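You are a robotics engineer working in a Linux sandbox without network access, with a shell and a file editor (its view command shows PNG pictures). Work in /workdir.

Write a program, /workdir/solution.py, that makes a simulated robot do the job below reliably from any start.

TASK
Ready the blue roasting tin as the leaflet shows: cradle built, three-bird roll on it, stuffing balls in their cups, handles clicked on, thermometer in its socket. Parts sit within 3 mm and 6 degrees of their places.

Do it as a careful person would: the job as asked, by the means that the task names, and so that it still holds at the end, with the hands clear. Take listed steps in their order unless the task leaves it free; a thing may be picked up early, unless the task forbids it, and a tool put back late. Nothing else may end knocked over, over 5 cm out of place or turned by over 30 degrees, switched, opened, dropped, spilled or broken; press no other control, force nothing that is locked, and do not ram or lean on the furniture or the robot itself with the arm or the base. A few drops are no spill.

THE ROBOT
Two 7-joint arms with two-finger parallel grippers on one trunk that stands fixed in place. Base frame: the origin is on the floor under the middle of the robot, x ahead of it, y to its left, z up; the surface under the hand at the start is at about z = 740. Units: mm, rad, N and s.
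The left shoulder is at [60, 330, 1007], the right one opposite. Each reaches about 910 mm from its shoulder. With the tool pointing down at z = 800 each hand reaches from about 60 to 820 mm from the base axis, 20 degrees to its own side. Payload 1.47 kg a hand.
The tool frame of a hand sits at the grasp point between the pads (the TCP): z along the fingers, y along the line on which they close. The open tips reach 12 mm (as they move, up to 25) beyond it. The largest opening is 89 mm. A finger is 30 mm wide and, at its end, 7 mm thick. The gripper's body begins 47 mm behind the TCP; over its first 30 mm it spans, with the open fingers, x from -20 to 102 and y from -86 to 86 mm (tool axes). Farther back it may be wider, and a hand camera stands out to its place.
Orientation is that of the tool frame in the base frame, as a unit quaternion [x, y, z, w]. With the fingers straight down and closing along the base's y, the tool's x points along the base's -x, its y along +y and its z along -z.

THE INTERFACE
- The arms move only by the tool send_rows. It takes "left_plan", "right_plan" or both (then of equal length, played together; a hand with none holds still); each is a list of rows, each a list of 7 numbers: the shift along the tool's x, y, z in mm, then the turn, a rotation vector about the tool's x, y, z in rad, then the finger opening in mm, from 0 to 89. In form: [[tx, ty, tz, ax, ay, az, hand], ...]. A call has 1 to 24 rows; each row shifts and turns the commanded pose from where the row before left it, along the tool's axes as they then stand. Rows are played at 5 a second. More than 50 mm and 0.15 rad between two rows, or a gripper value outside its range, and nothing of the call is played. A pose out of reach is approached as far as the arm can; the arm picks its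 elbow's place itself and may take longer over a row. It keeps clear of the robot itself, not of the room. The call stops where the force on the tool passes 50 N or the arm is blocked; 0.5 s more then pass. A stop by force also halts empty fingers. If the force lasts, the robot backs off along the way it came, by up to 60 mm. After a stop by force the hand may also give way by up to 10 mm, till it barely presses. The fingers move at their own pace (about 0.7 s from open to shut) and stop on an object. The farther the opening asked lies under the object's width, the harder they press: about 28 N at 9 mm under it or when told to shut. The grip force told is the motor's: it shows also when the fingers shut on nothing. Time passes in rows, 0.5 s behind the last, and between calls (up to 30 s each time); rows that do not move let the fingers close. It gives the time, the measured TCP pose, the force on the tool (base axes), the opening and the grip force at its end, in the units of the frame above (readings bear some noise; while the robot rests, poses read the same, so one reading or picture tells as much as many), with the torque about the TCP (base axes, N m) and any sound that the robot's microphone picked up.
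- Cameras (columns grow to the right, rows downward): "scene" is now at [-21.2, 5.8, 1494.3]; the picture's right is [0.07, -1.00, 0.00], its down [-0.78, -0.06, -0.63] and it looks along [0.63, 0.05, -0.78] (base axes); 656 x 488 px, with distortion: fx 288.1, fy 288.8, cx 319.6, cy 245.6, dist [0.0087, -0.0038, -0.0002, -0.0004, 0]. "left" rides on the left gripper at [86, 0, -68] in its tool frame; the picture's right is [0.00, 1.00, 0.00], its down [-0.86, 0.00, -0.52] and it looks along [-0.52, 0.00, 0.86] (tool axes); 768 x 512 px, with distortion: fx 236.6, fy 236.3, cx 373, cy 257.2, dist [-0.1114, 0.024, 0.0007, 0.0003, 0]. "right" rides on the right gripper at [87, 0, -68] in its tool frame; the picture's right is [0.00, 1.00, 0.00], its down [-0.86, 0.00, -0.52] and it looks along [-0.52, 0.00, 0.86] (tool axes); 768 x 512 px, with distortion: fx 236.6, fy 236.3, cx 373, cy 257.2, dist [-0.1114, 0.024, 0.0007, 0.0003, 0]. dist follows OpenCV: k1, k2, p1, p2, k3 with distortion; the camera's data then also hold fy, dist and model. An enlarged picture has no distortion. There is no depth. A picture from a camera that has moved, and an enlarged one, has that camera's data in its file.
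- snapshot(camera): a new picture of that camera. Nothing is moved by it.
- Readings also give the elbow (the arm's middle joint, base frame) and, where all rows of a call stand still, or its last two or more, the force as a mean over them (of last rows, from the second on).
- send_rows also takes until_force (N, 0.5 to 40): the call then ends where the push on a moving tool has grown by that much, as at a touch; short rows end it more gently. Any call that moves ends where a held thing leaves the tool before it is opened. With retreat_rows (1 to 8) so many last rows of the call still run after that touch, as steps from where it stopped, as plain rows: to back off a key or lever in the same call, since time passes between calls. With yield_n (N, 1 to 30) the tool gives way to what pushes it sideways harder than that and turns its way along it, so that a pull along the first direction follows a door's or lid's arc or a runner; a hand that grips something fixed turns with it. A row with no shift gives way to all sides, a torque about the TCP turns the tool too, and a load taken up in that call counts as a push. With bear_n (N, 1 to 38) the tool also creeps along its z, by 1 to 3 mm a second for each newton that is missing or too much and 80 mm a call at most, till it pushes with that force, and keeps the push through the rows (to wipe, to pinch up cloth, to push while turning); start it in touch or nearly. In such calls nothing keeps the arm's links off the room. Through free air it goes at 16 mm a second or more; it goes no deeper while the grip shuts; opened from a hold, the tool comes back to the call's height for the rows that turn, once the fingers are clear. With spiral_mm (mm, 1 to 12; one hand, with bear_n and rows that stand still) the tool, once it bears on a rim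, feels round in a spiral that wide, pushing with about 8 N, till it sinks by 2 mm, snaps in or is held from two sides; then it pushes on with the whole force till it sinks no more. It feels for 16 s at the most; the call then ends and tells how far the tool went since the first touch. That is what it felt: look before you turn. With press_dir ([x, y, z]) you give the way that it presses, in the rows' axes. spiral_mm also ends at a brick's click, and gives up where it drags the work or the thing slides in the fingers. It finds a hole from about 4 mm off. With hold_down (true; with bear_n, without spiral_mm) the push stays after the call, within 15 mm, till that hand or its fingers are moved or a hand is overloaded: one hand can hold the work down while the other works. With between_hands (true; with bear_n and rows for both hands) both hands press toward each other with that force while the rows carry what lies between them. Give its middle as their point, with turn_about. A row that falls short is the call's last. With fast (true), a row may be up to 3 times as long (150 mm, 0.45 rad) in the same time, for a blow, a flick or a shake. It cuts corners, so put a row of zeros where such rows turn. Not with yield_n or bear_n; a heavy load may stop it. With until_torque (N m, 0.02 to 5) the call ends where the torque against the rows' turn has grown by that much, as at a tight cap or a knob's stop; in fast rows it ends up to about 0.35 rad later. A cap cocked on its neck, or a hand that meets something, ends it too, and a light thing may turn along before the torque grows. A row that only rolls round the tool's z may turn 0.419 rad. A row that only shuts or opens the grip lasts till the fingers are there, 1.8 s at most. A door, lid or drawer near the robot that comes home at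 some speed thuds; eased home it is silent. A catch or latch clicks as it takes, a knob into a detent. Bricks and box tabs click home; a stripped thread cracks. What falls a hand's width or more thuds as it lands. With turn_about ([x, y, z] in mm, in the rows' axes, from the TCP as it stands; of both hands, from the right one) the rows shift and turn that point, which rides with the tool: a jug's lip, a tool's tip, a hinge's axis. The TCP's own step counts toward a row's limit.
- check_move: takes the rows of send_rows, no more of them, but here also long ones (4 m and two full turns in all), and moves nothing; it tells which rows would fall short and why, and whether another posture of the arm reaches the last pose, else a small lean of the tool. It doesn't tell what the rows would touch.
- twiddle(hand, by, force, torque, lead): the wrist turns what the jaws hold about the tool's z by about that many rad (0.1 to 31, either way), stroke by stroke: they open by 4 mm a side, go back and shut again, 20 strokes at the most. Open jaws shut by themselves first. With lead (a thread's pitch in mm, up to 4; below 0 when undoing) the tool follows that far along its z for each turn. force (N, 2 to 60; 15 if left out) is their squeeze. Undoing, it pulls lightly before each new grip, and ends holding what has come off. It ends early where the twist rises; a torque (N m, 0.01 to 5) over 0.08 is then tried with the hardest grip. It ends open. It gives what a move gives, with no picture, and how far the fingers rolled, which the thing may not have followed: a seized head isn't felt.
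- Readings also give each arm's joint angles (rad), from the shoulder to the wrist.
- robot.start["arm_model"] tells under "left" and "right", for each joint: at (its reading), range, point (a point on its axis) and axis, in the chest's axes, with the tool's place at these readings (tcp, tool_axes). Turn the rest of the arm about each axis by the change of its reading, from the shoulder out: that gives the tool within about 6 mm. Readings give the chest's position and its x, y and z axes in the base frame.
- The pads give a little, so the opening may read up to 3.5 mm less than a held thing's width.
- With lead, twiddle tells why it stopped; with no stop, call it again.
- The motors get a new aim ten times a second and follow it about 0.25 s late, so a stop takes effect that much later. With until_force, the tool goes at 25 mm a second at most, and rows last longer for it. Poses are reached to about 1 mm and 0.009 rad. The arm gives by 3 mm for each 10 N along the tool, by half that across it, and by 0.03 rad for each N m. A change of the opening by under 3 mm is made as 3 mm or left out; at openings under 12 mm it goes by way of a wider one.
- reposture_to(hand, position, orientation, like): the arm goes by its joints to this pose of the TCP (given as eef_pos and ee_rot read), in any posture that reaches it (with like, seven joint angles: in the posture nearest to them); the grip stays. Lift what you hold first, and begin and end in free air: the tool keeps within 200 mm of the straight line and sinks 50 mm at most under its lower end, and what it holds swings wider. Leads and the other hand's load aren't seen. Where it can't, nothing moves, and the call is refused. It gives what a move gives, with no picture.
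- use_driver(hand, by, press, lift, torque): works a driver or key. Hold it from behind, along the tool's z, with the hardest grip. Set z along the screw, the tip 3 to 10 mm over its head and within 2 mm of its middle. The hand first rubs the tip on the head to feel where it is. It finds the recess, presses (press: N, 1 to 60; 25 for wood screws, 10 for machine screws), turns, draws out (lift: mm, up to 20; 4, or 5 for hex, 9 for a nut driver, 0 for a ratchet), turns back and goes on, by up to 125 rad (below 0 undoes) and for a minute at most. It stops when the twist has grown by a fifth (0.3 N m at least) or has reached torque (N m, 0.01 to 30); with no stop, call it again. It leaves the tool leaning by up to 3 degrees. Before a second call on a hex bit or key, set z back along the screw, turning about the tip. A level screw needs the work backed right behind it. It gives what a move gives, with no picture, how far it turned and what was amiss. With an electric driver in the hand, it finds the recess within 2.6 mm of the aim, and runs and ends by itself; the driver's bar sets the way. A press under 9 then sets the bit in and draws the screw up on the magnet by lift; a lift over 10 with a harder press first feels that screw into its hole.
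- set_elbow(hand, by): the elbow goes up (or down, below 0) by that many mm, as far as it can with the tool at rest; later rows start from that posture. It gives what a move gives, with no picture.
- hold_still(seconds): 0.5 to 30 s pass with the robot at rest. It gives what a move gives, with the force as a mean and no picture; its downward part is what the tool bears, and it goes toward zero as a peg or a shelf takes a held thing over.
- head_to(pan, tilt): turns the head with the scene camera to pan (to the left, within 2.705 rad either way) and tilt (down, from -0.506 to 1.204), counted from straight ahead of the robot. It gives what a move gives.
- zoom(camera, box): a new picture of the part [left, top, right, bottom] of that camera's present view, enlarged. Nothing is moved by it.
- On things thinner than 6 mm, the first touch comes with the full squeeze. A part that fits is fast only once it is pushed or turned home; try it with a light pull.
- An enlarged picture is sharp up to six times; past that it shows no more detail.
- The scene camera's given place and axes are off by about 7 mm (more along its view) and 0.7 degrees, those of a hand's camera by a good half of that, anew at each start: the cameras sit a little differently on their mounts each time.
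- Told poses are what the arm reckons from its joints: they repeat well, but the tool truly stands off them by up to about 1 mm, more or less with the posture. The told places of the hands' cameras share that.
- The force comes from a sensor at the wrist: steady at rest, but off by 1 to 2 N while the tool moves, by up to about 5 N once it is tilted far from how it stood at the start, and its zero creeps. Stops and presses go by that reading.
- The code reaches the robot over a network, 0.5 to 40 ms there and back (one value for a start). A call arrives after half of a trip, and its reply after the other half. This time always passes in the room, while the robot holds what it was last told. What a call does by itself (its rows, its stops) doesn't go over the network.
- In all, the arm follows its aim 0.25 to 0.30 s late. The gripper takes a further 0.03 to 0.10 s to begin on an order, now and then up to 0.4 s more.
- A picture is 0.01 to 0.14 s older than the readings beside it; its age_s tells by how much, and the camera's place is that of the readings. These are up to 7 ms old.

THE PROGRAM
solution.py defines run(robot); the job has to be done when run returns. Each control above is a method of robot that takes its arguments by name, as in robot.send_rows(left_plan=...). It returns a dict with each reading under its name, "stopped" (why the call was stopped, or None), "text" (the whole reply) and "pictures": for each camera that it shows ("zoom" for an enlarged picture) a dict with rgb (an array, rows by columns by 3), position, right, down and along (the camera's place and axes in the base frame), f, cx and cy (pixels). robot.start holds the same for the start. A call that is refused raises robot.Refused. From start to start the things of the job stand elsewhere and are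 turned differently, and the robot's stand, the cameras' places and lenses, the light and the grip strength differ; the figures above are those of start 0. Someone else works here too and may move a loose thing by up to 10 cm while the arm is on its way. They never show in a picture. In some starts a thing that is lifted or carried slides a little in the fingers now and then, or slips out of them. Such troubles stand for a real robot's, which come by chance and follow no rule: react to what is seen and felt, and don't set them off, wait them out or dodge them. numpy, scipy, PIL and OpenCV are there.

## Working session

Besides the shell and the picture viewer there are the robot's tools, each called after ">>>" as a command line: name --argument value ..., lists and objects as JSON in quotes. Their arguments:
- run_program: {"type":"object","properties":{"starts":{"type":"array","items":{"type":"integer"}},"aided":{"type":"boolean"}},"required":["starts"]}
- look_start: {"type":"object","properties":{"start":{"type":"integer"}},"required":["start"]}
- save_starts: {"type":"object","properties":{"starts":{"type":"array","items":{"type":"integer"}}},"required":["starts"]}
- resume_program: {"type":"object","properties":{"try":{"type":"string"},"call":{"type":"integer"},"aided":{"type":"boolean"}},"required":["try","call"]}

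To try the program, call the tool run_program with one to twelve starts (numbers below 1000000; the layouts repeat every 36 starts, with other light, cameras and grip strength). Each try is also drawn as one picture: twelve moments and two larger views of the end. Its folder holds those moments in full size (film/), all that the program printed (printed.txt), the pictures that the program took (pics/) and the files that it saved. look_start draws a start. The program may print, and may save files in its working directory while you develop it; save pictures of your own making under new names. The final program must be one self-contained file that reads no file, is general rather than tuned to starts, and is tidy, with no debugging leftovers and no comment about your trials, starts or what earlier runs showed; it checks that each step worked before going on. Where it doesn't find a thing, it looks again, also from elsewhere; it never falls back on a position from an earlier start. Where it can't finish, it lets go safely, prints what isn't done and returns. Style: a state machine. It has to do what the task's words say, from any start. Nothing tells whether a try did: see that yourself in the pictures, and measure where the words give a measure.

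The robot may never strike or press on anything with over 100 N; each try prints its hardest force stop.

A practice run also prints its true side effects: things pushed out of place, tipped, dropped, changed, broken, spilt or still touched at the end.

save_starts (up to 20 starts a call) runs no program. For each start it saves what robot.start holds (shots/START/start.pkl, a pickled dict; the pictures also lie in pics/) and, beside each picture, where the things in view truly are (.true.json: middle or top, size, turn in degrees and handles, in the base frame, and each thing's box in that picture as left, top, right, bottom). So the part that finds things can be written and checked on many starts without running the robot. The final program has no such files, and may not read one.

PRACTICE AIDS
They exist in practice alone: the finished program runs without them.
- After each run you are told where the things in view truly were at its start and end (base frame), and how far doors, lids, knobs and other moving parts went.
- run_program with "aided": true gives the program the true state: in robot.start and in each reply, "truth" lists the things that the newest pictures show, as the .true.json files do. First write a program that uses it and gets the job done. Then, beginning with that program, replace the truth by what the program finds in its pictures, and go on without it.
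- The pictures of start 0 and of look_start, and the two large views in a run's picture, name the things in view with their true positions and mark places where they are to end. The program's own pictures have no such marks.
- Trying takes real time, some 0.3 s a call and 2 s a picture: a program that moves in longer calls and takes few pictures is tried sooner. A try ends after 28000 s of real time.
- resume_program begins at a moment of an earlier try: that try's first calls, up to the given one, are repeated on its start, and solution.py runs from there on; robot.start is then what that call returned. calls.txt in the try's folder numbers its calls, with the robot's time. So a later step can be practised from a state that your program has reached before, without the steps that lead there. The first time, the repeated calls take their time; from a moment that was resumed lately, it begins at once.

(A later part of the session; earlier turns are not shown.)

```bash
cd /workdir && cat src/10_geom.py src/15_dev.py src/20_shape.py src/25_parts.py
```

```text
import copy
import functools
import itertools
from collections import Counter
from contextlib import suppress
from dataclasses import dataclass
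from enum import Enum, auto

import cv2
import numpy as np
from scipy.optimize import least_squares
from scipy.spatial import cKDTree
from scipy.spatial.transform import Rotation

# ---------------------------------------------------------------- rigid poses (4 x 4, mm)

X, Y, Z = np.eye(3)


def unit(v):
    v = np.asarray(v, float)
    return v / np.maximum(np.linalg.norm(v, axis=-1, keepdims=True), 1e-9)


def shift(x=0.0, y=0.0, z=0.0):
    T = np.eye(4)
    T[:3, 3] = x, y, z
    return T


def turn(axis, degrees):
    return twist([0, 0, 0, *(unit(axis) * degrees)])


def twist(v):
    """The pose with shift v[:3] and rotation vector v[3:] (degrees)."""
    T = shift(*v[:3])
    T[:3, :3] = cv2.Rodrigues(np.radians(np.asarray(v[3:], float)))[0]
    return T


def untwist(T):
    return np.r_[T[:3, 3], Rotation.from_matrix(T[:3, :3]).as_rotvec(degrees=True)]


def inverse(T):
    out = np.eye(4)
    out[:3, :3] = T[:3, :3].T
    out[:3, 3] = -T[:3, :3].T @ T[:3, 3]
    return out


def carry(T, points):
    return np.asarray(points, float) @ T[:3, :3].T + T[:3, 3]


def flat(x, y, z, yaw):
    return shift(x, y, z) @ turn(Z, yaw)


def yaw_of(T):
    return np.degrees(np.arctan2(T[1, 0], T[0, 0]))


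def wrap(degrees, period=360.0):
    return (degrees + period / 2) % period - period / 2


def apart(A, B):
    """Distance (mm) and angle (degrees) between two poses."""
    v = untwist(inverse(A) @ B)
    return np.linalg.norm(v[:3]), np.linalg.norm(v[3:])


def axes_pose(origin, x, z):
    z = unit(z)
    x = unit(x - z * (z @ x))
    T = shift(*origin)
    T[:3, :3] = np.c_[x, np.cross(z, x), z]
    return T


import pickle, time, json  #dev
_LOG = []; _FITS = []; _CALLS = [0, 0, 0]  #dev
def log(*a):  #dev
    if not _LOG: _LOG.append(open("log.txt", "w") if "OFFLINE" not in globals() else None); np.set_printoptions(precision=2, suppress=True, linewidth=200)  #dev
    print(*[round(float(v), 2) if isinstance(v, (float, np.floating)) else v for v in a], file=_LOG[0], flush=True)  #dev
def log_reply(h, r):  #dev
    _CALLS[0] += hasattr(h, 'aim')  #dev
    extra = [l for l in r["text"].split("\n") if not l.startswith(("left_", "right_", "t:", "chest", "head pan", "left joints al", "right joints al", "stopped in"))]  #dev
    e = untwist(inverse(h.aim) @ h.pose) if hasattr(h, "aim") else 0  #dev
    log("   ", h.name[0], "t", r["t"], h.pose[:3, 3], "e", e, "F", h.force, "M", h.torque, "gap", h.gap, h.squeeze, "q", "[" + " ".join("%.3f" % a for a in h.joints) + "]", (r["stopped"] or "")[:90], " | ".join(extra)[:300])  #dev
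def pv(T):  #dev
    return "(%.1f %.1f %.1f yaw %.1f z %.3f %.3f %.3f)" % (*T[:3, 3], yaw_of(T), *T[:3, 2])  #dev
STOP = [99]  #dev
def _plain(o, memo, robot):  #dev
    if id(o) in memo: return ("ref", memo[id(o)])  #dev
    if o is robot: return ("robot",)  #dev
    if isinstance(o, Kind): return ("kind", o.name if o.name != "rack" else [k for k, r in RACKS.items() if r.kind is o][0].name + " rack")  #dev
    if isinstance(o, (Clutter, Picture, Exception)): return ("v", None)  #dev
    if isinstance(o, np.ndarray) and o.dtype == np.uint8: return ("rgb", o.shape)  #dev
    if isinstance(o, (list, tuple)): return (type(o).__name__, [_plain(x, memo, robot) for x in o])  #dev
    if isinstance(o, dict): return ("dict", [(_plain(k, memo, robot), _plain(x, memo, robot)) for k, x in o.items()])  #dev
    if type(o).__name__ in globals() and hasattr(o, "__dict__") and not isinstance(o, Enum):  #dev
        memo[id(o)] = n = len(memo); return ("obj", type(o).__name__, n, {k: _plain(x, memo, robot) for k, x in o.__dict__.items() if k != "cached"})  #dev
    return ("v", o) if not isinstance(o, Enum) else ("state", o.name)  #dev
def _revive(p, memo, robot):  #dev
    t = p[0]  #dev
    if t == "ref": return memo[p[1]]  #dev
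    if t == "robot": return robot  #dev
    if t == "state": return State[p[1]]  #dev
    if t == "kind": return {**{k.name: k for k in globals().values() if isinstance(k, Kind)}, **{k.name + " rack": r.kind for k, r in RACKS.items()}}[p[1]]  #dev
    if t == "rgb": return np.zeros(p[1], np.uint8)  #dev
    if t in ("list", "tuple"): return {"list": list, "tuple": tuple}[t](_revive(x, memo, robot) for x in p[1])  #dev
    if t == "dict": return {_revive(k, memo, robot): _revive(x, memo, robot) for k, x in p[1]}  #dev
    if t == "obj":  #dev
        memo[p[2]] = o = object.__new__(globals()[p[1]])  #dev
        if p[1] == "World": o.cached = (None, None)  #dev
        for k, x in p[3].items(): setattr(o, k, _revive(x, memo, robot))  #dev
        return o  #dev
    return p[1]  #dev
_STATES = []  #dev
def checkpoint(job, state):  #dev
    if "OFFLINE" in globals(): return  #dev
    if state.name in ("CHOOSE", "SEAT", "RECOVER", "CARRY", "FINISH", "RELEASE", "INSPECT", "DONE"):  #dev
        log("checkpoint", len(_STATES), "call", _CALLS[0] + _CALLS[2]); _STATES.append((state.name, _CALLS[0] + _CALLS[2], _plain(job, {}, job.robot)))  #dev
        pickle.dump(_STATES[-1], open("state%03d.pkl" % (len(_STATES) - 1), "wb")); pickle.dump(_FITS, open("fits.pkl", "wb"))  #dev
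        if state.name == "CHOOSE" and len(job.world.placed) >= STOP[0]: Job.choose = lambda s: State.FINISH  #dev
# ---------------------------------------------------------------- shapes

class Shape:
    """A part in its own frame: points on its edges, the convex solids that can hide them, and points on its skin."""

    PLANES = 14

    def __init__(self, spacing=3.0, mesh=5.0):
        self.spacing, self.mesh = spacing, mesh
        self.skin = np.zeros((0, 3))
        self.points = np.zeros((0, 3))
        self.tangents = np.zeros((0, 3))
        self.rounds = np.zeros((0, 7))
        self.solids = np.zeros((0, self.PLANES, 4))

    def _steps(self, length):
        n = max(1, int(round(length / self.spacing + 0.013)))
        return (np.arange(n)[:, None] + 0.5) / n

    def line(self, corners, T=np.eye(4), closed=False):
        corners = carry(T, corners)
        ends = np.roll(corners, -1, axis=0)
        for a, b in list(zip(corners, ends))[:None if closed else -1]:
            points = a + self._steps(np.linalg.norm(b - a)) * (b - a)
            self.points = np.r_[self.points, points]
            self.tangents = np.r_[self.tangents, np.tile(unit(b - a), (len(points), 1))]
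        return self

    def circle(self, radius, z, T=np.eye(4), first=0.0, sweep=360.0):
        a = np.radians(first + sweep * self._steps(max(np.radians(sweep) * radius, sweep / 36 * self.spacing)))
        self.points = np.r_[self.points, carry(T, np.c_[radius * np.cos(a), radius * np.sin(a), a * 0 + z])]
        self.tangents = np.r_[self.tangents, np.c_[-np.sin(a), np.cos(a), a * 0] @ T[:3, :3].T]
        return self

    def prism(self, outline, z0, z1, T=np.eye(4)):
        """A solid over a convex, anticlockwise outline."""
        outline = np.asarray(outline, float)
        self._cover(outline, z0, z1, T)
        side = unit(np.roll(outline, -1, axis=0) - outline)
        normals = np.r_[np.c_[side[:, 1], -side[:, 0], side[:, 0] * 0], [Z, -Z]]
        offsets = np.r_[(normals[:-2, :2] * outline).sum(1), z1, -z0]
        normals = normals @ T[:3, :3].T
        planes = np.c_[normals, offsets + normals @ T[:3, 3]]
        self.solids = np.r_[self.solids, planes[np.arange(self.PLANES) % len(planes)][None]]
        return self

    def _cover(self, outline, z0, z1, T):
        def spread(a, b):
            return np.linspace(a, b, int(np.linalg.norm(np.subtract(b, a)) / self.mesh) + 2)

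        rim = np.concatenate([spread(a, b)[:-1] for a, b in zip(outline, np.roll(outline, -1, axis=0))])
        grid = np.stack(np.meshgrid(*map(spread, outline.min(0), outline.max(0))), -1)[1:-1, 1:-1].reshape(-1, 2)
        inner = grid[[cv2.pointPolygonTest(outline.astype(np.float32), tuple(p), False) > 0 for p in grid]]
        layers = [(rim, z) for z in spread(z0, z1)] + [(inner, z0), (inner, z1)]
        self.skin = np.concatenate([self.skin] + [carry(T, np.c_[xy, np.full(len(xy), z)]) for xy, z in layers])

    def box(self, low, high, T=np.eye(4), edges=False):
        (x0, y0, z0), (x1, y1, z1) = np.minimum(low, high), np.maximum(low, high)
        outline = [(x0, y0), (x1, y0), (x1, y1), (x0, y1)]
        if edges:
            self.extrusion(outline, z0, z1, T)
        return self.prism(outline, z0, z1, T)

    def extrusion(self, outline, z0, z1, T=np.eye(4)):
        for z in (z0, z1):
            self.line([(x, y, z) for x, y in outline], T, closed=True)
        for x, y in outline:
            self.line([(x, y, z0), (x, y, z1)], T)
        return self

    def cylinder(self, radius, z0, z1, T=np.eye(4), rims=(0, 1)):
        for k in rims:
            self.circle(radius, (z0, z1)[k], T)
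        middles = carry(T, np.array([0, 0, z0]) + self._steps(z1 - z0) * [0, 0, z1 - z0])
        self.rounds = np.r_[self.rounds, np.c_[middles, np.tile([*T[:3, 2], radius], (len(middles), 1))]]
        a = np.radians(np.arange(12) * 30)
        return self.prism(np.c_[np.cos(a), np.sin(a)] * radius, z0, z1, T)

    def solids_at(self, T):
        normals = self.solids[..., :3] @ T[:3, :3].T
        return np.concatenate([normals, (self.solids[..., 3] + normals @ T[:3, 3])[..., None]], -1)

    def add(self, other, T=np.eye(4)):
        self.skin = np.r_[self.skin, carry(T, other.skin)]
        self.points = np.r_[self.points, carry(T, other.points)]
        self.tangents = np.r_[self.tangents, other.tangents @ T[:3, :3].T]
        r = other.rounds
        self.rounds = np.r_[self.rounds, np.c_[carry(T, r[:, :3]), r[:, 3:6] @ T[:3, :3].T, r[:, 6]]]
        self.solids = np.r_[self.solids, other.solids_at(T)]
        return self

    def edges(self, eye):
        """Edge points and tangents, with the outlines of the round parts as seen from eye."""
        middles, axes, radii = self.rounds[:, :3], self.rounds[:, 3:6], self.rounds[:, 6:]
        sight = eye - middles
        sight -= axes * (sight * axes).sum(1, keepdims=True)
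        sine = np.minimum(radii / np.maximum(np.linalg.norm(sight, axis=1, keepdims=True), 1e-6), 1)
        near = middles + radii * sine * unit(sight)
        side = radii * np.sqrt(1 - sine ** 2) * np.cross(axes, unit(sight))
        return np.r_[self.points, near + side, near - side], np.r_[self.tangents, axes, axes]


class Sphere(Shape):
    def __init__(self, radius):
        super().__init__()
        self.radius = radius
        for z in (0.3, 0.65, 0.95):
            self.cylinder(radius * np.sqrt(1.05 - z * z), -z * radius, z * radius, rims=())
        self.skin = unit(self.skin) * radius

    def edges(self, eye):
        sine = self.radius / np.linalg.norm(eye)
        rim = Shape(2.0).circle(self.radius * np.sqrt(1 - sine ** 2), self.radius * sine,
                                axes_pose((0, 0, 0), np.cross(eye, (0.1, 1, 0)), eye))
        return rim.points, rim.tangents


def hidden(points, eye, solids, margin=-0.2):
    """Which points lie behind (or in) one of the solids, grown by margin."""
    out = np.zeros(len(points), bool)
    for planes in solids:
        room = planes[:, 3] + margin - points @ planes[:, :3].T
        rate = (eye - points) @ planes[:, :3].T
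        t = room / np.where(np.abs(rate) < 1e-9, 1e-9, rate)
        out |= np.where(rate < -1e-9, t, 0).max(1).clip(0) < np.where(rate >= -1e-9, t, 1).min(1).clip(None, 1)
    return out


# ---------------------------------------------------------------- the kit, measured in mm

TABLE = 740.0
ALONG_X = axes_pose((0, 0, 0), Y, X)
HALF_TURNS = [np.eye(4), turn(Z, 180)]
CUPS = [(x, y) for x in (-99, -33, 33, 99) for y in (-85.7, 85.7)]
NOTCHES = [(0, 25.4), (21, 35.9), (-21, 35.9), (41.8, 42.0), (-41.8, 42.0)]
SLOT_X, SOCKET_X, TIN_FLOOR = 95.0, 129.3, 4.0


def tin_shape():
    """Origin on the table under the middle, x toward the thermometer's socket."""
    s = Shape(3.0)
    for radius, (k, (x, y)) in itertools.product((15, 12), enumerate([(135, 95), (95, 135)] * 2)):
        corner = turn(Z, 90 * k) @ shift(x, y)
        s.circle(radius, 28.85, corner, 0, 90).line([(radius, 0, 28.85), (radius, -2 * y, 28.85)], corner)
    for k in (1, -1):
        s.box((-147, k * 107, 0), (147, k * 110, 28.6)).box((k * 147, -107, 0), (k * 150, 107, 28.6))
    for x, y in CUPS:
        s.circle(17.55, 9, shift(x, y)).circle(14.6, 9, shift(x, y))
    s.skin = np.r_[s.skin, s.points]
    for x, k in itertools.product((SLOT_X, -SLOT_X), (1, -1)):
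        at = shift(x) @ np.diag([1.0, k, 1.0, 1.0])
        s.line([(-3.35, 58.25, 22.8), (3.35, 58.25, 22.8)], at)
        for j in (1, -1):
            s.box((x + j * 3.35, k * 29.85, 3), (x + j * 7.75, k * 62.5, 19.8))
            s.box((x + j * 5.4, k * 29.85, 3), (x + j * 7.75, k * 62.5, 22.8))
            s.line([(j * 5.4, 58.25, 22.8), (j * 5.4, 29.85, 22.8), (j * 7.75, 29.85, 22.8), (j * 7.75, 62.5, 22.8),
                    (0, 62.5, 22.8)], at)
            s.line([(j * 3.35, 58.25, 19.8), (j * 3.35, 29.85, 19.8)], at)
    s.cylinder(9.6, 3, 34.2, shift(SOCKET_X), rims=())
    return s.circle(8.5, 36, shift(SOCKET_X)).circle(4.3, 34.2, shift(SOCKET_X))


def frame_shape():
    """Origin in the middle of the lower edge, x across the plate."""
    s = Shape(2.0)
    half = [(57.8, 0), (57.8, 75.2), (47.85, 75.2), (46.05, 38.7), (37.5, 38.7), (37.5, 44.1), (34.75, 48.3),
            (28.15, 48.3), (25.4, 44.1), (25.4, 32.6), (16.6, 32.6), (16.6, 38.05), (13.85, 42.25), (7.2, 42.25),
            (4.45, 38.05), (4.45, 22.1)]
    s.extrusion(half + [(-y, z) for y, z in half[::-1]], -3, 3, ALONG_X).box((-3, -57.8, 0), (3, 57.8, 22.1))
    for k in (1, -1):
        for y0, y1, z in ((4.45, 57.8, 32.6), (25.4, 57.8, 38.7), (4.45, 16.6, 38.05), (25.4, 37.5, 44.1),
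                          (7.2, 13.85, 42.25), (28.15, 34.75, 48.3), (47.85, 57.8, 75.2)):
            s.box((-3, k * y0, 22), (3, k * y1, z))
        s.cylinder(3, 75.2, 86, shift(0, k * 53), rims=(1,)).circle(2, 87, shift(0, k * 53))
    return s


def rod_shape():
    s = Shape(3.0).cylinder(3.25, -101, 101, ALONG_X, rims=())
    s.spacing = 1.0
    return s.cylinder(5.9, 101.6, 107.4, ALONG_X).cylinder(5.9, -107.4, -101.6, ALONG_X)


def handle_shape():
    s = Shape(3.0).box((-66, -9, -7.5), (66, 9, 7.5), edges=True)
    s.spacing = 1.0
    for x, z in itertools.product((53, -53), (7.5, -7.5)):
        s.circle(3.3, z, shift(x))
    return s


def thermometer_shape():
    """Origin in the middle of the head, the stem along -z."""
    return Shape(2.0).cylinder(19.5, -5.7, 5.7).circle(17.7, 6.7).cylinder(4, -63, -5.7, rims=(0,))


def stand_shape():
    return Shape(2.0).cylinder(28, 0, 5).cylinder(11, 5, 33).circle(4.4, 32)


def roll_shape():
    s = Shape(3.0).cylinder(28.9, -66, 66, ALONG_X, rims=()).cylinder(25.5, -73, 73, ALONG_X, rims=())
    s.rounds, s.solids[0, :, 3] = s.rounds[s.rounds[:, 6] > 28], s.solids[0, :, 3] - 1
    for x, side in itertools.product((-54.8, -27.4, 0, 27.4, 54.8), (0.9, -0.9)):
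        s.circle(28.8, x + side, ALONG_X)
    return s.cylinder(23.8, -77.5, -73, ALONG_X, rims=(0,)).cylinder(23.8, 73, 77.5, ALONG_X, rims=(1,))


def squashed_roll_shape():
    s, section = Shape(3.0), np.diag([1, 0.85, 1.0, 1]) @ ALONG_X
    for x, radius in ((-77.5, 22.3), (-55, 28.3), (-27.5, 28.3), (0, 28.3), (27.5, 28.3), (55, 28.3), (77.5, 22.3)):
        s.circle(radius, x, section)
    a = np.radians(np.arange(12) * 30)
    return s.prism(np.c_[24 * np.cos(a), 28 * np.sin(a)], -70, 70, ALONG_X)


def tray_shape():
    s = Shape(4.0)
    for k in (1, -1):
        s.line([(-100, k * 119, 11), (100, k * 119, 11)]).line([(k * 119, -100, 11), (k * 119, 100, 11)])
    s.skin = np.r_[s.points, s.points * [0.96, 0.96, 0.8]]
    return s


def rack_shape(half, rail, height):
    """A plate with two rails along y."""
    s = Shape(4.0).box((-half[0], -half[1], 0), (*half, 7.5), edges=True)
    for k in (1, -1):
        s.box((k * rail[0], -half[1], 7), (k * rail[1], half[1], height))
    return s


def leaflet_shape():
    """Origin in the middle of the lower edge; the board leans back toward +x."""
    board = Shape(5.0, 12.0).box((0, -210, 0), (1, 210, 305), turn(Y, 17.5), edges=True)
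    return board.line([(0, -200, 9), (0, 200, 9)], turn(Y, 17.5))


def room_shape():
    """Origin on the table's near left corner; its skin is the side wall with the window sill, and the back wall."""
    s = Shape(6.0).line([(0, -900, 0), (0, 0, 0), (807, 0, 0), (807, -200, 0)])
    s.skin = (Shape(mesh=16.0).prism([(-400, 0), (807, 0), (807, 0.1)], 0, 640).box((-400, -68, 225), (365, 0, 255))
              .prism([(807, 0), (807, -1000), (807.1, 0)], 0, 400)).skin
    return s
```

```bash
cd /workdir && cat src/27_kinds.py src/30_picture.py
```

```text
def fingertips(gap):
    """How far the fingertips reach beyond the tool's origin at an opening."""
    return np.sqrt(55 ** 2 - (gap / 2 - 9) ** 2) - 30


@dataclass(eq=False)
class Grip:
    """A pose of the tool in a thing's frame, and how wide the thing is there. A rough grip only serves to shift it."""

    pose: np.ndarray
    width: float
    cost: float
    rough: bool


@dataclass(eq=False)
class Kind:
    """A sort of thing.

    rests: the ways it lies on a floor at z = 0, under the sign by which it is then first noticed.
    period: the turn on the floor after which it looks the same. proof: the least support that counts as seen.
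    twins: moves that leave it the same. The fingers come wider than a grip's width by margin, shut under it by bite (food
    only so far that it keeps no dent) and let go by slack. squashed: how it looks in the fingers, if they change it.
    sidestep leads from one close look at it to the next (tool axes)."""

    name: str
    shape: Shape
    rests: dict
    period: float
    colour: str = ""
    proof: float = 0.4
    count: int = 1
    twins: list = ()
    grips: list = ()
    margin: float = 10.0
    bite: float = 10.0
    slack: float = 10.0
    squashed: "Kind" = None
    spin_axis: int = None
    sidestep: tuple = (0, 45, 0)


@dataclass(eq=False)
class Thing:
    kind: Kind
    pose: np.ndarray

    @property
    def skin(self):
        return carry(self.pose, self.kind.shape.skin)

    @property
    def solids(self):
        return self.kind.shape.solids_at(self.pose)


def grips(width, depth, pitches=(0,), rolls=(0,), offsets=(0,), at=np.eye(4), cost=0.0, rough=False):
    """Grips from above that close along y, the fingertips depth beyond the point at."""
    return [Grip(at @ turn(X, 180) @ turn(Y, pitch) @ turn(X, roll) @ shift(offset, 0, depth - fingertips(width)),
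                 width, cost + 0.03 * abs(offset) + 0.01 * abs(roll), rough)
            for pitch, roll, offset in itertools.product(pitches, rolls, offsets)]


def spins(axis, angles, flips=(np.eye(4),)):
    return [turn(axis, angle) @ flip for angle in angles for flip in flips]


ROOM = Kind("table", room_shape(), {}, 360)
LEAFLET = Kind("leaflet", leaflet_shape(), {}, 360)
TIN = Kind("tin", tin_shape(), {"blue": [np.eye(4)]}, 180, "blue", 0.3)
TRAY = Kind("tray", tray_shape(), {"white": [np.eye(4)]}, 90, "white")
STAND = Kind("stand", stand_shape(), {"brown": [np.eye(4)]}, 0, "brown", 0.5)
FRAME = Kind("frame", frame_shape(), {"rack": [shift(0, 0, 8)]}, 180, proof=0.36, count=2, twins=HALF_TURNS,
             grips=grips(6, 0, (0, 8, 16, -8, -16), at=flat(0, 0, 19, 90)), margin=14, slack=14)
ROD = Kind("rod", rod_shape(), {"rack": [shift(0, 0, 19.5)], "lines": [shift(0, 0, 6)]}, 180, proof=0.28, count=5,
           twins=spins(X, range(-30, 31, 5), HALF_TURNS), grips=grips(6.5, 4, (0, 10, -10, 20, -20)),
           margin=9, slack=9, spin_axis=0)
ROLL = Kind("roll", roll_shape(), {"meat": [shift(0, 0, 28.3)]}, 180, "meat", 0.3,
            twins=spins(X, range(-20, 21, 5), HALF_TURNS), grips=grips(55.5, 8, (0, 10, -10, 20, -20)),
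            margin=15, bite=9, slack=8, spin_axis=0,
            squashed=Kind("squashed roll", squashed_roll_shape(), {}, 180, proof=0.3, spin_axis=0))
BALL = Kind("ball", Sphere(15.5), {"crust": [shift(0, 0, 15.3)]}, 0, "crust", 0.45, count=8,
            twins=spins(Z, range(0, 360, 15)),
            grips=grips(31, 5, (0, 4, 7, 10, 16, 23, 30, -10), (0, 8, -8), (0, 4, -4))
            + grips(31, 3.5, (0, 4, 7, 10, 20), (15, -15), (0, 4), cost=0.5) + grips(31, 5, (38, 45), rough=True),
            margin=11, bite=3, slack=6, sidestep=(-70, 0, 0))
HANDLE = Kind("handle", handle_shape(), {"red": [shift(0, 0, 7.5)]}, 180, "red", count=2, twins=HALF_TURNS,
              grips=grips(18, 0, (0, 10, -10, 20, -20))
              + grips(18, 0, (0, 20, -20), (10, -10, 15, -15, 20, -20), rough=True), slack=1.5)
THERMOMETER = Kind("thermometer", thermometer_shape(),
                   {"corners": [shift(0, 0, 19.4) @ turn(Y, 90), shift(0, 0, 20.5) @ turn(Y, 74.7)]}, 360, proof=0.28,
                   twins=spins(Z, range(0, 360, 10)),
                   grips=grips(39, 6, (0, 10, 20, 30))
                   + grips(39, 7, (-22, -30, -38, -45, -52), offsets=(0, 6), cost=0.5)
                   + grips(39, 7, (36, 42, 48), offsets=(0, -6, 6), cost=0.5)
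                   + grips(39, 5, (60, -60, 75, -75, 90, -90, 105, -105, 120, -120), rough=True)
                   + grips(13, -7, (0, 20, -20), at=turn(X, 90), rough=True),
                   margin=11, slack=5, spin_axis=2)


class Rack:
    """The rack in which all the parts of a kind lie side by side: its own kind, their kind as one row, their slots."""

    def __init__(self, kind, shape, slots):
        self.kind, row = Kind("rack", shape, {}, 180), Shape()
        self.slots = [slot @ kind.rests["rack"][0] for slot in slots]
        for slot in self.slots:
            row.add(kind.shape, slot)
        self.row = Kind(kind.name + "s", row, {"rack": [np.eye(4)]}, 180, proof=kind.proof)


RACKS = {FRAME: Rack(FRAME, rack_shape((45, 50), (17, 31), 21), [shift(x) for x in (-24, 24)]),
         ROD: Rack(ROD, rack_shape((70, 77), (55, 65), 24), [shift(0, y) for y in range(-64, 65, 32)])}


@dataclass(eq=False)
class Place:
    """Where a part belongs in the tin's frame. It goes in from entry mm above; part is what sits there."""

    kind: Kind
    pose: np.ndarray
    entry: float
    part: Thing = None


def leaflet_steps():
    """The places of all parts, in the leaflet's order. Places in one list may be filled in any order."""
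    rods = [Place(ROD, shift(0, y, TIN_FLOOR + z), 14) for y, z in NOTCHES]
    return [[Place(FRAME, shift(x, 0, TIN_FLOOR), 20) for x in (SLOT_X, -SLOT_X)],
            rods[:1], rods[1:3], rods[3:],
            [Place(ROLL, shift(0, 0, TIN_FLOOR + 59.4), 3)],
            [Place(BALL, shift(x, y, TIN_FLOOR + 15.3), 3) for x, y in CUPS],
            [Place(HANDLE, flat(x, 0, TIN_FLOOR + 75.2 + 7.5, 90), 12) for x in (SLOT_X, -SLOT_X)],
            [Place(THERMOMETER, shift(SOCKET_X, 0, TIN_FLOOR + 63), 14)]]


# ---------------------------------------------------------------- pictures and model fitting

def camera_pose(data):
    T = shift(*data["position"])
    u, _, v = np.linalg.svd(np.array([data["right"], data["down"], data["along"]]).T)
    T[:3, :3] = u @ v
    return T


class Picture:
    """An enlarged, undistorted picture. screens are solids (base frame) that may stand in the way."""

    def __init__(self, data, mount=np.eye(4)):
        self.rgb = np.ascontiguousarray(data["rgb"])
        self.told = camera_pose(data)
        self.pose = self.told @ mount
        self.f, self.centre = data["f"], np.array([data["cx"], data["cy"]])
        self.screens = self.fingers = []
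        self.size = np.array(self.rgb.shape[1::-1])
        self.tone = cv2.GaussianBlur(np.log(self.rgb.astype(np.float32) + 25), (0, 0), 0.9)
        self.fields = {}

    @property
    def eye(self):
        return self.pose[:3, 3]

    def project(self, points, pose=None):
        local = carry(inverse(self.pose if pose is None else pose), points)
        return self.f * local[..., :2] / np.maximum(local[..., 2:], 1.0) + self.centre

    def rays(self, pixels):
        pixels = (np.asarray(pixels, float) - self.centre) / self.f
        return unit(np.concatenate([pixels, np.ones_like(pixels[..., :1])], -1)) @ self.pose[:3, :3].T

    def at_height(self, pixels, z):
        rays = self.rays(pixels)
        return self.eye + rays * (z - self.eye[2]) / np.minimum(rays[..., 2:], -0.02)

    def scale(self, point):
        """Pixels per mm at a point."""
        return self.f / max((point - self.eye) @ self.pose[:3, 2], 10.0)

    def shows(self, pixels, border=4):
        return ((pixels >= border) & (pixels < self.size - border)).all(-1)

    def field(self, blur):
        """Edge direction as a doubled-angle complex number: 1 long on a clear edge, 0 on a plain surface."""
        blur = round(blur * 2) / 2
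        if blur not in self.fields:
            if blur:
                field = cv2.GaussianBlur(self.field(0).view(np.float32).reshape(*self.size[::-1], 2), (0, 0), blur)
            else:
                gx, gy = (cv2.Sobel(self.tone, -1, *d, scale=0.125) for d in ((1, 0), (0, 1)))
                xx, yy, xy = (cv2.GaussianBlur((a * b).sum(2), (0, 0), 0.7) for a, b in ((gx, gx), (gy, gy), (gx, gy)))
                floor = 8 * np.median((xx + yy)[::4, ::4]) + 2e-4
                field = np.dstack([xx - yy, 2 * xy]) / (xx + yy + floor)[..., None]
            self.fields[blur] = np.ascontiguousarray(field, np.float32).view(np.complex64)[..., 0]
        return self.fields[blur]

    def outline(self, shape, T, most=None, framed=True):
        """The shape's edges that this picture shows: points (shape frame), pixels and normals."""
        eye = carry(inverse(T), self.eye)
        points, tangents = shape.edges(eye)
        pixels = self.project(carry(T, points))
        keep = (self.shows(pixels) | (not framed)) & (np.abs((unit(points - eye) * tangents).sum(1)) < 0.95)
        keep[keep] = ~hidden(points[keep], eye, shape.solids)
        keep[keep] = ~hidden(carry(T, points[keep]), self.eye, self.screens, 1.0)
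        index = np.flatnonzero(keep)
        if most and len(index) > most:
            index = index[np.linspace(0, len(index) - 1, most).astype(int)]
        along = unit(self.project(carry(T, points[index] + 0.2 * tangents[index])) - pixels[index])
        return points[index], pixels[index], along[:, ::-1] * [-1, 1]

    def agreement(self, pixels, normals, blur=0.0):
        """Per edge point: 1 where the picture has an edge in that direction, about 0 elsewhere."""
        u, v = np.moveaxis(np.clip(np.rint(pixels), 0, self.size - 1).astype(np.int32), -1, 0)
        return (self.field(blur)[v, u] * (normals[..., 0] - 1j * normals[..., 1]) ** 2).real * self.shows(pixels, 1)

    def matches(self, shape, T, reach):
        """For each shown edge point, the picture's edge across it, at most reach pixels away."""
        points, pixels, normals = self.outline(shape, T)
        if not len(points):
            return points, pixels, normals, np.zeros(0)
        steps = np.arange(-int(reach) - 3, int(reach) + 3.01, 0.5)
        profile = 0
        for side in (-2, 0, 2):
            grid = ((pixels + side * normals[:, ::-1] * [1, -1])[:, None] + steps[:, None] * normals[:, None])
            profile = profile + cv2.remap(self.tone, grid.astype(np.float32), None, cv2.INTER_LINEAR,
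                                          borderMode=cv2.BORDER_REPLICATE) / 3
        slope = np.linalg.norm(profile[:, 4:] - profile[:, :-4], axis=2) / 2
        steps = steps[3:-3]
        left, middle, right = slope[:, :-2], slope[:, 1:-1], slope[:, 2:]
        merit = np.sqrt(middle) * np.exp(-0.5 * (steps / reach) ** 2) * ((middle >= left) & (middle > right))
        row, best = np.arange(len(points)), merit.argmax(1)
        left, middle, right = left[row, best], middle[row, best], right[row, best]
        offset = steps[best] + 0.25 * (right - left) / np.maximum(2 * middle - left - right, 1e-6)
        found = pixels + offset[:, None] * normals
        weight = self.agreement(found, normals).clip(0) * (merit[row, best] > 0)
        keep = weight > 0.15
        return points[keep], found[keep], normals[keep], weight[keep]


def from_above(pictures, low, high, scale=1.25):
    """Pictures from one place, joined into one that looks straight down on the table between low and high."""
    eye = pictures[0].eye
    data = dict(position=eye, right=-Y, down=-X, along=-Z, f=scale * (eye[2] - TABLE),
                cx=scale * (high[1] - eye[1]), cy=scale * (high[0] - eye[0]))
    size = (int(scale * (high[1] - low[1])), int(scale * (high[0] - low[0])))

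    def lens(f, cx, cy):
        return np.array([[f, 0, cx], [0, f, cy], [0, 0, 1.0]])

    rays = camera_pose(data)[:3, :3] @ np.linalg.inv(lens(data["f"], data["cx"], data["cy"]))
    total = np.zeros((*size[::-1], 4), np.float32)
    for picture in pictures:
        across, down = (np.minimum(np.arange(n), np.arange(n)[::-1]).clip(2, 40) - 2 for n in picture.size)
        weight = (np.outer(down, across)[..., None] ** 2).astype(np.float32)
        layer = cv2.warpPerspective(np.dstack([picture.rgb * weight, weight]),
                                    lens(picture.f, *picture.centre) @ picture.pose[:3, :3].T @ rays, size,
                                    flags=cv2.INTER_LINEAR | cv2.WARP_INVERSE_MAP)
        total += layer
    return Picture(dict(data, rgb=(total[..., :3] / np.maximum(total[..., 3:], 1e-3)).astype(np.uint8)))


def misfit(picture, match, T, camera=None):
    """Robust residuals (pixels) of matched edges for a pose of the shape, and of the camera."""
    points, pixels, normals, weight = match
    error = ((picture.project(carry(T, points), camera) - pixels) * normals).sum(1)
    return np.sign(error) * np.sqrt(weight * np.log1p(error ** 2))


def support(pictures, shape, T):
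    """How much of the shape's outline the pictures bear out, from 0 to 1."""
    values = np.concatenate([p.agreement(*p.outline(shape, T)[1:]) for p in pictures])
    return values.sum() / (len(values) + 8)


def search(pictures, shape, T, span, grain=0.7):
    """The best pose within span (mm and degrees along and about the shape's axes) of T, coarse to fine."""
    span = np.array(span, float)
    random = np.random.default_rng(0)
    size = np.sqrt((shape.edges(carry(inverse(T), pictures[0].eye))[0] ** 2).mean(0))
    lever = np.r_[1, 1, 1, np.radians(np.sqrt((size ** 2).sum() - size ** 2)).clip(0.1)]
    views = [(p, *p.outline(shape, T, 260)) for p in pictures]
    views = [view for view in views if len(view[1])]
    if not views:
        return T
    step = grain
    while np.prod(np.ceil(2 * span * lever / step).clip(1)) > 5000:
        step *= 1.15
    counts = np.ceil(2 * span * lever / step).clip(1).astype(int)
    trials = np.array(list(itertools.product(*[(np.arange(n) + 0.5) / n * 2 - 1 for n in counts]))) * span
    while True:
        turns = Rotation.from_rotvec(trials[:, 3:], degrees=True).as_matrix().astype(np.float32)
        score = 0
        for picture, points, _, normals in views:
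            M = (inverse(picture.pose) @ T).astype(np.float32)
            local = points.astype(np.float32) @ (M[:3, :3] @ turns).transpose(0, 2, 1) + carry(M, trials[:, None, :3])
            pixels = picture.f * local[..., :2] / np.maximum(local[..., 2:], 1) + picture.centre
            blur = min(0.4 * step * picture.scale(T[:3, 3]), 14)
            score = score + picture.agreement(pixels, normals, blur).sum(1)
        best = trials[np.argsort(-score)[:30]]
        if step <= grain:
            return T @ twist(best[0])
        spread = np.minimum(0.8 * step / lever, span)
        trials = np.r_[best, (best[:, None] + random.uniform(-1, 1, (len(best), 40, 6)) * spread).reshape(-1, 6)]
        step *= 0.55


def refine(pictures, shape, T, span, prior=None):
    """T fitted to the edges nearby; it stays near prior, the more so the smaller span is."""
    span = np.array(span, float)
    free = span > 0
    prior = T if prior is None else prior
    v = untwist(inverse(prior) @ T)

    def pose(values):
        v[free] = values
        return prior @ twist(v)

    for reach in (1.2, 0.8, 0.6):
        found = [(p, p.matches(shape, T, max(1.5, reach * p.scale(T[:3, 3])))) for p in pictures]
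        result = least_squares(lambda values: np.concatenate(
            [misfit(p, m, pose(values)) for p, m in found] + [4 * values / span[free]]),
            v[free].copy(), method="lm", max_nfev=80, ftol=1e-4)
        T = pose(result.x)
    return T


def locate(pictures, shape, T, span, grain=0.7):
    """The pose near T that fits the pictures best, and its support."""
    T = refine(pictures, shape, search(pictures, shape, T, span, grain), span, T)
    return T, support(pictures, shape, T)
```

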